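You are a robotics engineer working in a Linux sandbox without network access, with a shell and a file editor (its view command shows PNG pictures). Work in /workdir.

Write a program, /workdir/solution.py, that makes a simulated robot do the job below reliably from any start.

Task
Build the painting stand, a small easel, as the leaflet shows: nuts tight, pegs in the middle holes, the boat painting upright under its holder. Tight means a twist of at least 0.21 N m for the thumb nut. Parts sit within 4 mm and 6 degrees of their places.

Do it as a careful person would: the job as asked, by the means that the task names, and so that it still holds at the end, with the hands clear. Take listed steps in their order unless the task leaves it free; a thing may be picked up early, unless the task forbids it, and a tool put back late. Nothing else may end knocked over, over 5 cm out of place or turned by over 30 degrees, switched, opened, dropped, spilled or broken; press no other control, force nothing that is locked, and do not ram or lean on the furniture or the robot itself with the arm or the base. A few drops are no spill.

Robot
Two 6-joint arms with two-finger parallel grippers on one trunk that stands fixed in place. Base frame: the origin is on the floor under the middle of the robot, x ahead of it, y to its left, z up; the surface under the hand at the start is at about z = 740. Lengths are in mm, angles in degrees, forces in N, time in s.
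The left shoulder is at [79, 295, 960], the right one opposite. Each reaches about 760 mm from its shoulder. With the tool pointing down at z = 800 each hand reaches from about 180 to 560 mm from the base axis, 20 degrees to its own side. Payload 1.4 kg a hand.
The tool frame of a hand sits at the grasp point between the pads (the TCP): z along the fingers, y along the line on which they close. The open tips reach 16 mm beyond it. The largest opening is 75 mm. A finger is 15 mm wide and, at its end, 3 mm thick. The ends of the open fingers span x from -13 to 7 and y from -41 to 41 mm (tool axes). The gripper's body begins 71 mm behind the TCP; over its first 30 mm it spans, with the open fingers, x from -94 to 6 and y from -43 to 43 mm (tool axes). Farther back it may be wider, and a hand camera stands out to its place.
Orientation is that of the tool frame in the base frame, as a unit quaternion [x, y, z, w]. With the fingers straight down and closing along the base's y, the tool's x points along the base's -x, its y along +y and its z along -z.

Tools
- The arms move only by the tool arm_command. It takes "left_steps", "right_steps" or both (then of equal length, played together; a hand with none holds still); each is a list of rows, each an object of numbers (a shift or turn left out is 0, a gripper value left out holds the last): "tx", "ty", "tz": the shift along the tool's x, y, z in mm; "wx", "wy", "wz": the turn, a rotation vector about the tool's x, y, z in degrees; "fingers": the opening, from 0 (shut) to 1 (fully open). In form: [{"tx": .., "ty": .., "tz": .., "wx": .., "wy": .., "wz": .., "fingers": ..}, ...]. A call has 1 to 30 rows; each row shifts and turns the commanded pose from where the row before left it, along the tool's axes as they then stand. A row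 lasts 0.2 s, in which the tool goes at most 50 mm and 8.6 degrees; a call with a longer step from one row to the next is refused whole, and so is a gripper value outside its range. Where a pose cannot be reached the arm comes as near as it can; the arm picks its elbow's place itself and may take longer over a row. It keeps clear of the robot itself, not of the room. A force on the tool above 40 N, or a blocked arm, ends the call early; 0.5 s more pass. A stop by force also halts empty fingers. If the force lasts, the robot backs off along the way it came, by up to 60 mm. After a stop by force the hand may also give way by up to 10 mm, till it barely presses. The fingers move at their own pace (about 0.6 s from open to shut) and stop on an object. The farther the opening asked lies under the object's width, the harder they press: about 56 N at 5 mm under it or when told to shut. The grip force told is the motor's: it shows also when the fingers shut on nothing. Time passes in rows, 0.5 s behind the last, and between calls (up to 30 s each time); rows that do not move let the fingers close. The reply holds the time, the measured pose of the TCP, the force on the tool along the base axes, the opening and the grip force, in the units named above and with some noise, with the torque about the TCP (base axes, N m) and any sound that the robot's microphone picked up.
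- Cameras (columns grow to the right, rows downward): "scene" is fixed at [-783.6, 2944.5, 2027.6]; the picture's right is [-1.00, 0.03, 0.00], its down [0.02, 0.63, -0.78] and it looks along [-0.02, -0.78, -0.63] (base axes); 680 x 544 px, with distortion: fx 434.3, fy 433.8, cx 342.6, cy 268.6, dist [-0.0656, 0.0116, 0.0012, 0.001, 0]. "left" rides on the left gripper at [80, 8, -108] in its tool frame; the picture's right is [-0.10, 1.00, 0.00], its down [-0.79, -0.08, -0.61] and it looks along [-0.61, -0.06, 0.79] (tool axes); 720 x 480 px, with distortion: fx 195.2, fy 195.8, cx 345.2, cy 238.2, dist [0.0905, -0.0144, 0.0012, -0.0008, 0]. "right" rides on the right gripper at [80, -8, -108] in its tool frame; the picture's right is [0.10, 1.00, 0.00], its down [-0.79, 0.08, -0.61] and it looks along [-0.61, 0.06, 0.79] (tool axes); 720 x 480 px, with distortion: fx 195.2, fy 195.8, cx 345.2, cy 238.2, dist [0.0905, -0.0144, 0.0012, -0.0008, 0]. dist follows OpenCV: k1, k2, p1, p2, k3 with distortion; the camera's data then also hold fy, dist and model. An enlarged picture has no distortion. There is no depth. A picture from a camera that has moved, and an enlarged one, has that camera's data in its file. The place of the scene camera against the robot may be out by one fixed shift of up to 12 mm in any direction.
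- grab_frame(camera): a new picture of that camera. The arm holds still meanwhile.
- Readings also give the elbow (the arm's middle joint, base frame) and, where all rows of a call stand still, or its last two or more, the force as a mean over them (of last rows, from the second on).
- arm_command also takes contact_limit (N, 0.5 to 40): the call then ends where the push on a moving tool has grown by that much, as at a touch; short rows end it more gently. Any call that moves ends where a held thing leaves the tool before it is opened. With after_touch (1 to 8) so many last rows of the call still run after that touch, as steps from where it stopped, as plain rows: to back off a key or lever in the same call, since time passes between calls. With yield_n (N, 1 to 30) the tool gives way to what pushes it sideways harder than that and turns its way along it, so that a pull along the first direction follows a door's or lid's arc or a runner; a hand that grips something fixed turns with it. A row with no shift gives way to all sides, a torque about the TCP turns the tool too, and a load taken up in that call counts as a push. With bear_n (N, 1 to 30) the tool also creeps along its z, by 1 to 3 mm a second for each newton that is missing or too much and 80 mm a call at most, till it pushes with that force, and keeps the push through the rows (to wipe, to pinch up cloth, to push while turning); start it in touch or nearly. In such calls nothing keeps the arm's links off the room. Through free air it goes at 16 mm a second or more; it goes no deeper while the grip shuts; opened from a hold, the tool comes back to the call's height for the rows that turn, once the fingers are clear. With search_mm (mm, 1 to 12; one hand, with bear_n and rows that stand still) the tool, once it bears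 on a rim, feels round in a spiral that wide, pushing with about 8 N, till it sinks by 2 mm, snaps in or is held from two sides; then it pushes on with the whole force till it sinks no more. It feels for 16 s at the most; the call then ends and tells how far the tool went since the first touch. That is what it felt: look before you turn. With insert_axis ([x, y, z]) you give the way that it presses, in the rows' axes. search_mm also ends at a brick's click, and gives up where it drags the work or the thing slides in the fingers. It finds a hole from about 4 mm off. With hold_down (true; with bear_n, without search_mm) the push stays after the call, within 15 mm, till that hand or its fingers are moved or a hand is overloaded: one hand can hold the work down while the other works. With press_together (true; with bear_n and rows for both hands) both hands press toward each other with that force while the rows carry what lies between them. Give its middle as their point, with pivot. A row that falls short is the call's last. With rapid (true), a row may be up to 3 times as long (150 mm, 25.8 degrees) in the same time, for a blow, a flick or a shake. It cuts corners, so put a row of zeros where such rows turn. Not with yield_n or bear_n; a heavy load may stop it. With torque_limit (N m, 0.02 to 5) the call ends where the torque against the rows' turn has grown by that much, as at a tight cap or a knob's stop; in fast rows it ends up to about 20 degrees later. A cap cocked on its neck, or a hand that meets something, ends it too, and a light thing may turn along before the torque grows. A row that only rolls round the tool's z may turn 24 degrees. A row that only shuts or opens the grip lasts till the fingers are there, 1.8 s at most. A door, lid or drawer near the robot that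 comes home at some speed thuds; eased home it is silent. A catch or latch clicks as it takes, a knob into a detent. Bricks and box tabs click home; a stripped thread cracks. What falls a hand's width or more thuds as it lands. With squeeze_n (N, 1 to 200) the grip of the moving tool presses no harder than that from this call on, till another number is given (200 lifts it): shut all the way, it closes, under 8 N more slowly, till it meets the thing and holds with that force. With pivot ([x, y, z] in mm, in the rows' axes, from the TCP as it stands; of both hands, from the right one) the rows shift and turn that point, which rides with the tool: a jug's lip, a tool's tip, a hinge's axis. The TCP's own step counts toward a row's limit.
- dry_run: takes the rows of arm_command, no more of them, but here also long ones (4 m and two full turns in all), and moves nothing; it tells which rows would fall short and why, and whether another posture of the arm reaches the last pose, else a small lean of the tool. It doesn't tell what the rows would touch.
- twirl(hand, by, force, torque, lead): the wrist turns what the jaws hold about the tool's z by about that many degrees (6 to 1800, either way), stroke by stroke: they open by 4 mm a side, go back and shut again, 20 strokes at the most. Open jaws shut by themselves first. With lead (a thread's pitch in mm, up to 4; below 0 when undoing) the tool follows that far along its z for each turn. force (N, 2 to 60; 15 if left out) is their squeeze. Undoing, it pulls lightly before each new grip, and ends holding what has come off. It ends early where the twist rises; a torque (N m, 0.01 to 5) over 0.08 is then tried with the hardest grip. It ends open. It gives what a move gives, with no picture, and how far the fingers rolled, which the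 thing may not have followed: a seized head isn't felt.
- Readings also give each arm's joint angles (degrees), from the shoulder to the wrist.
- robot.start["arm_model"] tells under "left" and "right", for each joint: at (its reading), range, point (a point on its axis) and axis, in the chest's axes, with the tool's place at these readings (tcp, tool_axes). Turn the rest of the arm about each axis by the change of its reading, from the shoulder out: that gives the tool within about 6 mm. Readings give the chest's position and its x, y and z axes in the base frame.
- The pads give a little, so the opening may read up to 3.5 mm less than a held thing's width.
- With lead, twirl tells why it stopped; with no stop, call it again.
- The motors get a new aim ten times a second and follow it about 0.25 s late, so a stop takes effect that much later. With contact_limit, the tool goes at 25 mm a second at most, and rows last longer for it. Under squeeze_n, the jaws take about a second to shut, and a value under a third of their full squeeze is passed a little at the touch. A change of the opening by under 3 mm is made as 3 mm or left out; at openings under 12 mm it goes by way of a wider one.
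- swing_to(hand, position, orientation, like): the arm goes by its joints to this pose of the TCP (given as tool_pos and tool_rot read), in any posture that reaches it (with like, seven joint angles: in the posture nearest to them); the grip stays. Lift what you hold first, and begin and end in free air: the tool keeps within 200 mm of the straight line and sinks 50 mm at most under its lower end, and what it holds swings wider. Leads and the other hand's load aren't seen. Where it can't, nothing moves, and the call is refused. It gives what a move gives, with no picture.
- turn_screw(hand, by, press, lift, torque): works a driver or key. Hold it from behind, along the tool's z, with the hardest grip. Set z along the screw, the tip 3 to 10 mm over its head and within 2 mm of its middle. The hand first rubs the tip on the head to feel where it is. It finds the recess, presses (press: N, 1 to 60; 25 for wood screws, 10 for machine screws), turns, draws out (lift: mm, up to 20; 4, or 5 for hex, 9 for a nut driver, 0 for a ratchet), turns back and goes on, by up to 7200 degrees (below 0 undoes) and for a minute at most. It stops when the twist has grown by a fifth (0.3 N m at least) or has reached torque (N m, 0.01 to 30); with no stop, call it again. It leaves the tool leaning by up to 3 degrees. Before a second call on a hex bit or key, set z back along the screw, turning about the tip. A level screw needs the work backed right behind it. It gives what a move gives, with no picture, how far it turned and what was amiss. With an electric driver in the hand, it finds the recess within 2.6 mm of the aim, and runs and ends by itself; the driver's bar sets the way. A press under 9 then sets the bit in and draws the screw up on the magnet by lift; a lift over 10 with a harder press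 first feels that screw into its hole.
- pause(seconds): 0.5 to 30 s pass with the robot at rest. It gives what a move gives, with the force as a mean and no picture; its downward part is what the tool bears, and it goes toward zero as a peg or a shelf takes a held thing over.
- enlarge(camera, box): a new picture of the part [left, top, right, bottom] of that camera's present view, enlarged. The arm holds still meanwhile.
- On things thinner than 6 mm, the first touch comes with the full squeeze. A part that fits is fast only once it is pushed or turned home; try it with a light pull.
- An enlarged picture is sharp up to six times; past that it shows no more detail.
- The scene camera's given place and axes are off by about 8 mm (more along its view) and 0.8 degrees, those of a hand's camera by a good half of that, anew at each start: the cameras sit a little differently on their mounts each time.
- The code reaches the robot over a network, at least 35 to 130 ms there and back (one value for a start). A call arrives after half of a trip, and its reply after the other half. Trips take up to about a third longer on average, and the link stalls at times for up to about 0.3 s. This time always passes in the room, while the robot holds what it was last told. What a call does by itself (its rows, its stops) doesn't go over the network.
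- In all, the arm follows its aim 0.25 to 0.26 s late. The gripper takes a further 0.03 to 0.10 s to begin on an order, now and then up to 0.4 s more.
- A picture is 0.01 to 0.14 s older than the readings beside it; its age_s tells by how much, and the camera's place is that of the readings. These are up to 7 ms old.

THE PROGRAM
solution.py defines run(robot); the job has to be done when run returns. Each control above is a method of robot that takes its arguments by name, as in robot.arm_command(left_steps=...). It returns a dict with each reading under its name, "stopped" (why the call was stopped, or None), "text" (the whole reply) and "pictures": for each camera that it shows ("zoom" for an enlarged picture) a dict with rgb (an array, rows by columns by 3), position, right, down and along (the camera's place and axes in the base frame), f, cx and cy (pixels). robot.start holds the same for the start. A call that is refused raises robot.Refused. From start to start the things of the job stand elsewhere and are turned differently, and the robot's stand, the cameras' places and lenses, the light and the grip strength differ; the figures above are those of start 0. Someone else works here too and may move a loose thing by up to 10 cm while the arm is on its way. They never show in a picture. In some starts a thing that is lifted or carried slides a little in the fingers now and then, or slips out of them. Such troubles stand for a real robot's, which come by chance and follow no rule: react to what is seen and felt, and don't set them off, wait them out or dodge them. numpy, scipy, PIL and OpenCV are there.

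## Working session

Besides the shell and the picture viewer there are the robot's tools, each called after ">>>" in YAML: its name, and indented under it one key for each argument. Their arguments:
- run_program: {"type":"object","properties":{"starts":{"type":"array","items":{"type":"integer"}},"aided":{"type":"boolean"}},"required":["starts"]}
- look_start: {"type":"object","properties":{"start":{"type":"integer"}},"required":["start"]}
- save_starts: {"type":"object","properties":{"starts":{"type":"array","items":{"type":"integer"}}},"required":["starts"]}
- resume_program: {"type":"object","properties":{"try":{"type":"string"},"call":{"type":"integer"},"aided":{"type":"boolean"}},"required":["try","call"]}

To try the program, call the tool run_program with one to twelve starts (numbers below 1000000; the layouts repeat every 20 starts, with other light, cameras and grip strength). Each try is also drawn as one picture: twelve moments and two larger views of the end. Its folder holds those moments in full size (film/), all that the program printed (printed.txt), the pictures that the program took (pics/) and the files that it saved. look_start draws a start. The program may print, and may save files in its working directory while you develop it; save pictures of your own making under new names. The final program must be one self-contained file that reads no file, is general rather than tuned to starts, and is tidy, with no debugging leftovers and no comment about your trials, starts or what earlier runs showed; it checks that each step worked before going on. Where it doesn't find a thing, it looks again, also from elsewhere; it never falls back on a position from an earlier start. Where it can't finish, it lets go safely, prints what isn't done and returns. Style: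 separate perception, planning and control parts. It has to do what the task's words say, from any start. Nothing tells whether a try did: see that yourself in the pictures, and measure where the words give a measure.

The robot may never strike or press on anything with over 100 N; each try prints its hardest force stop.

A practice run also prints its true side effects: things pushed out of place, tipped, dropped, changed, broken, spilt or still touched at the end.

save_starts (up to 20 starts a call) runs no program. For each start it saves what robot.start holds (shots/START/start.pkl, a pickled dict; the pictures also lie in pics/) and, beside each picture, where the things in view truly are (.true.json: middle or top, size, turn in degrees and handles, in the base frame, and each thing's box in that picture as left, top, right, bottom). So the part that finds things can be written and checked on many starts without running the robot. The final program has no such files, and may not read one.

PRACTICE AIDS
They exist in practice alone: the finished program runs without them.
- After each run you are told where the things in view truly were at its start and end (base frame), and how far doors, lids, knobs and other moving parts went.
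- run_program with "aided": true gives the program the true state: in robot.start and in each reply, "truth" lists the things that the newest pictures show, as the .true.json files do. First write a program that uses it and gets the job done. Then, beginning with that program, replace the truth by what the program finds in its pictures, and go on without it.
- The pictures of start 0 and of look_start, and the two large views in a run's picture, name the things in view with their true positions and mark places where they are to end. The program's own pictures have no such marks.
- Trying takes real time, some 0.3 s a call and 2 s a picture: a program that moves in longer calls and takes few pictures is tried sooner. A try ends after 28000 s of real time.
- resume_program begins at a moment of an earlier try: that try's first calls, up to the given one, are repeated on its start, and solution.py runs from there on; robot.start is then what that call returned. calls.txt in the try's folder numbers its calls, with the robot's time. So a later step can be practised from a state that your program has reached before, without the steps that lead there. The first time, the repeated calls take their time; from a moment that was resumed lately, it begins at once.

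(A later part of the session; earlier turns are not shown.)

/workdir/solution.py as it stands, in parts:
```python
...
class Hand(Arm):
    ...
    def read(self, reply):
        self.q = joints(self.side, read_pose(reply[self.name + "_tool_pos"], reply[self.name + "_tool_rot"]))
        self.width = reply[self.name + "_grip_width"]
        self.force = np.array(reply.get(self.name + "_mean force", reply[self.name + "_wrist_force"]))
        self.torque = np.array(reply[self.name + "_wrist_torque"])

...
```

>>> run_program:
  starts: [185,186,187,188,189,190]

```text
start 185: the program ran to its end; ended at 2501 s after 1547 calls; force stops 0; side effects: none; picture: runs/084_start185/film.png
truly, at the start (base frame, mm): easel base middle [450.0, 92.0, 775.0], turned 89.0 degrees; easel upright middle [340.0, 406.0, 749.0], turned -4.0 degrees; ledge peg middle [414.0, -82.0, 758.0], turned -109.0 degrees; easel upright middle [408.0, 398.0, 749.0], turned 1.0 degrees; ledge peg middle [394.0, -140.0, 758.0], turned -109.0 degrees; easel mast middle [255.0, 369.0, 746.0], turned -8.0 degrees; cross rail middle [449.0, 398.0, 747.0], turned -90.0 degrees; canvas ledge middle [506.0, 411.0, 755.0], turned -88.0 degrees; canvas holder middle [463.0, -238.0, 751.0], turned 114.0 degrees; boat painting middle [639.0, -92.0, 836.0], turned -88.0 degrees; thumb nut middle [256.0, -282.0, 747.0], turned 136.0 degrees; peg rest middle [400.0, -109.0, 749.0], turned -109.0 degrees
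truly, at the end (base frame, mm): easel base middle [387.0, 134.0, 775.0], turned -90.0 degrees; easel upright middle [386.0, 35.0, 871.0], turned 90.0 degrees; ledge peg middle [352.0, 235.0, 844.0], turned -68.0 degrees; easel upright middle [386.0, 234.0, 871.0], turned 90.0 degrees; ledge peg middle [352.0, 35.0, 844.0], turned -103.0 degrees; easel mast middle [394.0, 134.0, 920.0], turned -90.0 degrees; cross rail middle [400.0, 134.0, 962.0], turned 90.0 degrees; canvas ledge middle [352.0, 136.0, 857.0], turned -90.0 degrees; canvas holder middle [400.0, 133.0, 1042.0], turned -90.0 degrees; boat painting middle [377.0, 135.0, 950.0], turned -91.0 degrees; thumb nut middle [401.0, 35.0, 976.0], turned 136.0 degrees; thumb nut middle [401.0, 234.0, 976.0], turned -164.0 degrees; peg rest middle [399.0, -109.0, 749.0], turned -108.0 degrees; slotted rest middle [538.0, -143.0, 755.0], turned -75.0 degrees
Trouble: the nut is not where it was
Trouble: the nut is not to be found
Trouble: the nut is not to be found
Trouble: the nut is not where it was
Trouble: the nut is not to be found
The stand is built.

start 186: the program ran to its end; ended at 1735 s after 1128 calls; force stops 0; side effects: none; picture: runs/084_start186/film.png
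truly, at the start (base frame, mm): easel base middle [495.0, 38.0, 775.0], turned -82.0 degrees; easel upright middle [359.0, 308.0, 749.0], turned 8.0 degrees; ledge peg middle [354.0, -206.0, 758.0], turned -79.0 degrees; easel upright middle [454.0, 298.0, 749.0], turned -4.0 degrees; ledge peg middle [365.0, -266.0, 758.0], turned -79.0 degrees; easel mast middle [288.0, 271.0, 746.0], turned 4.0 degrees; cross rail middle [500.0, 325.0, 747.0], turned -90.0 degrees; canvas ledge middle [557.0, 352.0, 755.0], turned -92.0 degrees; canvas holder middle [589.0, -393.0, 751.0], turned -167.0 degrees; boat painting middle [599.0, -236.0, 836.0], turned -78.0 degrees; thumb nut middle [299.0, -86.0, 747.0], turned 173.0 degrees; thumb nut middle [291.0, -326.0, 747.0], turned 35.0 degrees; peg rest middle [355.0, -237.0, 749.0], turned -79.0 degrees; slotted rest middle [599.0, -236.0, 755.0], turned -78.0 degrees
truly, at the end (base frame, mm): easel base middle [336.0, 21.0, 775.0], turned -98.0 degrees; easel upright middle [349.0, 119.0, 872.0], turned 82.0 degrees; ledge peg middle [289.0, -74.0, 844.0], turned -104.0 degrees; easel upright middle [322.0, -78.0, 871.0], turned 82.0 degrees; ledge peg middle [316.0, 124.0, 844.0], turned -99.0 degrees; easel mast middle [343.0, 20.0, 920.0], turned -98.0 degrees; cross rail middle [348.0, 19.0, 962.0], turned -98.0 degrees; canvas ledge middle [301.0, 25.0, 857.0], turned -98.0 degrees; canvas holder middle [349.0, 18.0, 1043.0], turned -99.0 degrees; boat painting middle [327.0, 22.0, 950.0], turned -98.0 degrees; thumb nut middle [337.0, -80.0, 976.0], turned -137.0 degrees; thumb nut middle [364.0, 117.0, 976.0], turned 51.0 degrees; peg rest middle [355.0, -238.0, 749.0], turned -79.0 degrees; slotted rest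 middle [611.0, -237.0, 755.0], turned -62.0 degrees
Trouble: the grip on the nut is amiss
Trouble: the nut is not where it was
The stand is built.

start 187: the program ran to its end; ended at 1798 s after 1179 calls; force stops 0; side effects: none; picture: runs/084_start187/film.png
truly, at the start (base frame, mm): easel base middle [309.0, -38.0, 775.0], turned 78.0 degrees; easel upright middle [275.0, 268.0, 749.0], turned -3.0 degrees; ledge peg middle [318.0, -265.0, 758.0], turned -74.0 degrees; easel upright middle [361.0, 325.0, 749.0], turned 8.0 degrees; ledge peg middle [335.0, -323.0, 758.0], turned -74.0 degrees; easel mast middle [219.0, 314.0, 746.0], turned 0.0 degrees; cross rail middle [523.0, 155.0, 747.0], turned -81.0 degrees; canvas ledge middle [429.0, 285.0, 755.0], turned -90.0 degrees; canvas holder middle [409.0, -427.0, 751.0], turned -64.0 degrees; boat painting middle [548.0, -203.0, 836.0], turned -118.0 degrees; thumb nut middle [232.0, -259.0, 747.0], turned -56.0 degrees; thumb nut middle [256.0, -399.0, 747.0], turned -107.0 degrees; peg rest middle [323.0, -295.0, 749.0], turned -74.0 degrees; slotted rest middle [548.0, -203.0, 755.0], turned -118.0 degrees
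truly, at the end (base frame, mm): easel base middle [329.0, -35.0, 775.0], turned -106.0 degrees; easel upright middle [357.0, 61.0, 871.0], turned 74.0 degrees; ledge peg middle [269.0, -121.0, 844.0], turned -119.0 degrees; easel upright middle [301.0, -131.0, 871.0], turned 74.0 degrees; ledge peg middle [324.0, 70.0, 844.0], turned -112.0 degrees; easel mast middle [337.0, -37.0, 920.0], turned -106.0 degrees; cross rail middle [342.0, -39.0, 962.0], turned -106.0 degrees; canvas ledge middle [296.0, -26.0, 857.0], turned -106.0 degrees; canvas holder middle [343.0, -38.0, 1042.0], turned -106.0 degrees; boat painting middle [320.0, -33.0, 950.0], turned -107.0 degrees; thumb nut middle [371.0, 56.0, 976.0], turned -11.0 degrees; thumb nut middle [315.0, -135.0, 976.0], turned 12.0 degrees; peg rest middle [323.0, -296.0, 749.0], turned -73.0 degrees; slotted rest middle [545.0, -202.0, 755.0], turned -118.0 degrees
The stand is built.

start 188: the program ran to its end; ended at 2250 s after 1472 calls; force stops 0; side effects: none; picture: runs/084_start188/film.png
truly, at the start (base frame, mm): easel base middle [328.0, -30.0, 775.0], turned 17.0 degrees; easel upright middle [279.0, 302.0, 749.0], turned 1.0 degrees; ledge peg middle [432.0, -234.0, 758.0], turned -66.0 degrees; easel upright middle [334.0, 281.0, 749.0], turned -6.0 degrees; ledge peg middle [456.0, -290.0, 758.0], turned -66.0 degrees; easel mast middle [205.0, 305.0, 746.0], turned 11.0 degrees; cross rail middle [409.0, 282.0, 747.0], turned 88.0 degrees; canvas ledge middle [489.0, 299.0, 755.0], turned -81.0 degrees; canvas holder middle [336.0, -524.0, 751.0], turned -157.0 degrees; boat painting middle [557.0, -190.0, 836.0], turned -86.0 degrees; thumb nut middle [253.0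, -279.0, 747.0], turned -149.0 degrees; thumb nut middle [470.0, -350.0, 747.0], turned 178.0 degrees; peg rest middle [440.0, -264.0, 749.0], turned -66.0 degrees; leaflet middle [690.0, 252.0, 873.0], turned -84.0 degrees; slotted rest middle [557.0, -190.0, 755.0], turned -86.0 degrees
truly, at the end (base frame, mm): easel base middle [320.0, -31.0, 775.0], turned -79.0 degrees; easel upright middle [339.0, -129.0, 871.0], turned 101.0 degrees; ledge peg middle [267.0, 60.0, 844.0], turned -66.0 degrees; easel upright middle [300.0, 67.0, 871.0], turned 101.0 degrees; ledge peg middle [306.0, -135.0, 844.0], turned -92.0 degrees; easel mast middle [327.0, -29.0, 920.0], turned 102.0 degrees; cross rail middle [332.0, -29.0, 962.0], turned 102.0 degrees; canvas ledge middle [286.0, -37.0, 857.0], turned -79.0 degrees; canvas holder middle [333.0, -28.0, 1042.0], turned -79.0 degrees; boat painting middle [310.0, -33.0, 950.0], turned -78.0 degrees; thumb nut middle [354.0, -126.0, 976.0], turned -60.0 degrees; thumb nut middle [314.0, 70.0, 976.0], turned 31.0 degrees; peg rest middle [440.0, -265.0, 749.0], turned -64.0 degrees; slotted rest middle [549.0, -188.0, 755.0], turned -85.0 degrees
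The stand is built.

start 189: the program ran to its end; ended at 1829 s after 1138 calls; force stops 0; side effects: none; picture: runs/084_start189/film.png
truly, at the start (base frame, mm): easel base middle [501.0, -118.0, 775.0], turned 93.0 degrees; easel upright middle [421.0, 224.0, 749.0], turned -6.0 degrees; ledge peg middle [409.0, -289.0, 758.0], turned -87.0 degrees; easel upright middle [490.0, 224.0, 749.0], turned 0.0 degrees; ledge peg middle [412.0, -350.0, 758.0], turned -87.0 degrees; easel mast middle [346.0, 212.0, 746.0], turned -3.0 degrees; cross rail middle [536.0, 235.0, 747.0], turned 94.0 degrees; canvas ledge middle [639.0, 253.0, 755.0], turned -95.0 degrees; canvas holder middle [554.0, -536.0, 751.0], turned 116.0 degrees; boat painting middle [680.0, -321.0, 836.0], turned -80.0 degrees; thumb nut middle [344.0, -73.0, 747.0], turned 97.0 degrees; thumb nut middle [505.0, -426.0, 747.0], turned 2.0 degrees; peg rest middle [406.0, -319.0, 749.0], turned -87.0 degrees
truly, at the end (base frame, mm): easel base middle [372.0, -76.0, 775.0], turned -82.0 degrees; easel upright middle [358.0, 22.0, 871.0], turned 98.0 degrees; ledge peg middle [353.0, -180.0, 844.0], turned -88.0 degrees; easel upright middle [386.0, -175.0, 871.0], turned 98.0 degrees; ledge peg middle [324.0, 18.0, 844.0], turned -87.0 degrees; easel mast middle [380.0, -75.0, 920.0], turned -82.0 degrees; cross rail middle [386.0, -75.0, 962.0], turned 98.0 degrees; canvas ledge middle [338.0, -81.0, 857.0], turned -82.0 degrees; canvas holder middle [387.0, -74.0, 1042.0], turned -82.0 degrees; boat painting middle [363.0, -77.0, 950.0], turned -82.0 degrees; thumb nut middle [401.0, -173.0, 976.0], turned 85.0 degrees; thumb nut middle [373.0, 25.0, 976.0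], turned 106.0 degrees; peg rest middle [406.0, -321.0, 749.0], turned -87.0 degrees
Trouble: the nut is not where it was
The stand is built.

start 190: the program ran to its end; ended at 1716 s after 1134 calls; force stops 0; side effects: none; picture: runs/084_start190/film.png
truly, at the start (base frame, mm): easel base middle [438.0, -50.0, 775.0], turned -86.0 degrees; easel upright middle [327.0, 247.0, 749.0], turned -2.0 degrees; ledge peg middle [397.0, -265.0, 758.0], turned -88.0 degrees; easel upright middle [380.0, 245.0, 749.0], turned 1.0 degrees; ledge peg middle [399.0, -326.0, 758.0], turned -88.0 degrees; easel mast middle [251.0, 206.0, 746.0], turned 9.0 degrees; cross rail middle [430.0, 251.0, 747.0], turned -94.0 degrees; canvas ledge middle [508.0, 241.0, 755.0], turned 91.0 degrees; canvas holder middle [363.0, -515.0, 751.0], turned -113.0 degrees; boat painting middle [627.0, -272.0, 836.0], turned -100.0 degrees; thumb nut middle [504.0, -276.0, 747.0], turned -79.0 degrees; thumb nut middle [433.0, -430.0, 747.0], turned -51.0 degrees; peg rest middle [394.0, -296.0, 749.0], turned -88.0 degrees
truly, at the end (base frame, mm): easel base middle [354.0, -47.0, 775.0], turned -84.0 degrees; easel upright middle [366.0, -146.0, 871.0], turned 96.0 degrees; ledge peg middle [309.0, 48.0, 844.0], turned -90.0 degrees; easel upright middle [343.0, 52.0, 871.0], turned 96.0 degrees; ledge peg middle [332.0, -150.0, 844.0], turned -97.0 degrees; easel mast middle [362.0, -46.0, 920.0], turned 97.0 degrees; cross rail middle [367.0, -46.0, 962.0], turned -84.0 degrees; canvas ledge middle [320.0, -51.0, 857.0], turned -83.0 degrees; canvas holder middle [368.0, -45.0, 1042.0], turned -83.0 degrees; boat painting middle [346.0, -49.0,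 950.0], turned -84.0 degrees; thumb nut middle [358.0, 54.0, 976.0], turned 5.0 degrees; thumb nut middle [380.0, -144.0, 976.0], turned -108.0 degrees; peg rest middle [394.0, -296.0, 749.0], turned -88.0 degrees
Trouble: the upright is not where it was
The stand is built.
```

```bash
cd /workdir && cmp solution.py final_083.py && echo same && python3 -c "import ast;ast.parse(open('solution.py').read());print('parses')" && wc -l solution.py && grep -nE "open\(|pickle|np\.load|np\.save|imwrite|imread|truth" solution.py | head
```

```text
same
parses
2807 solution.py
```

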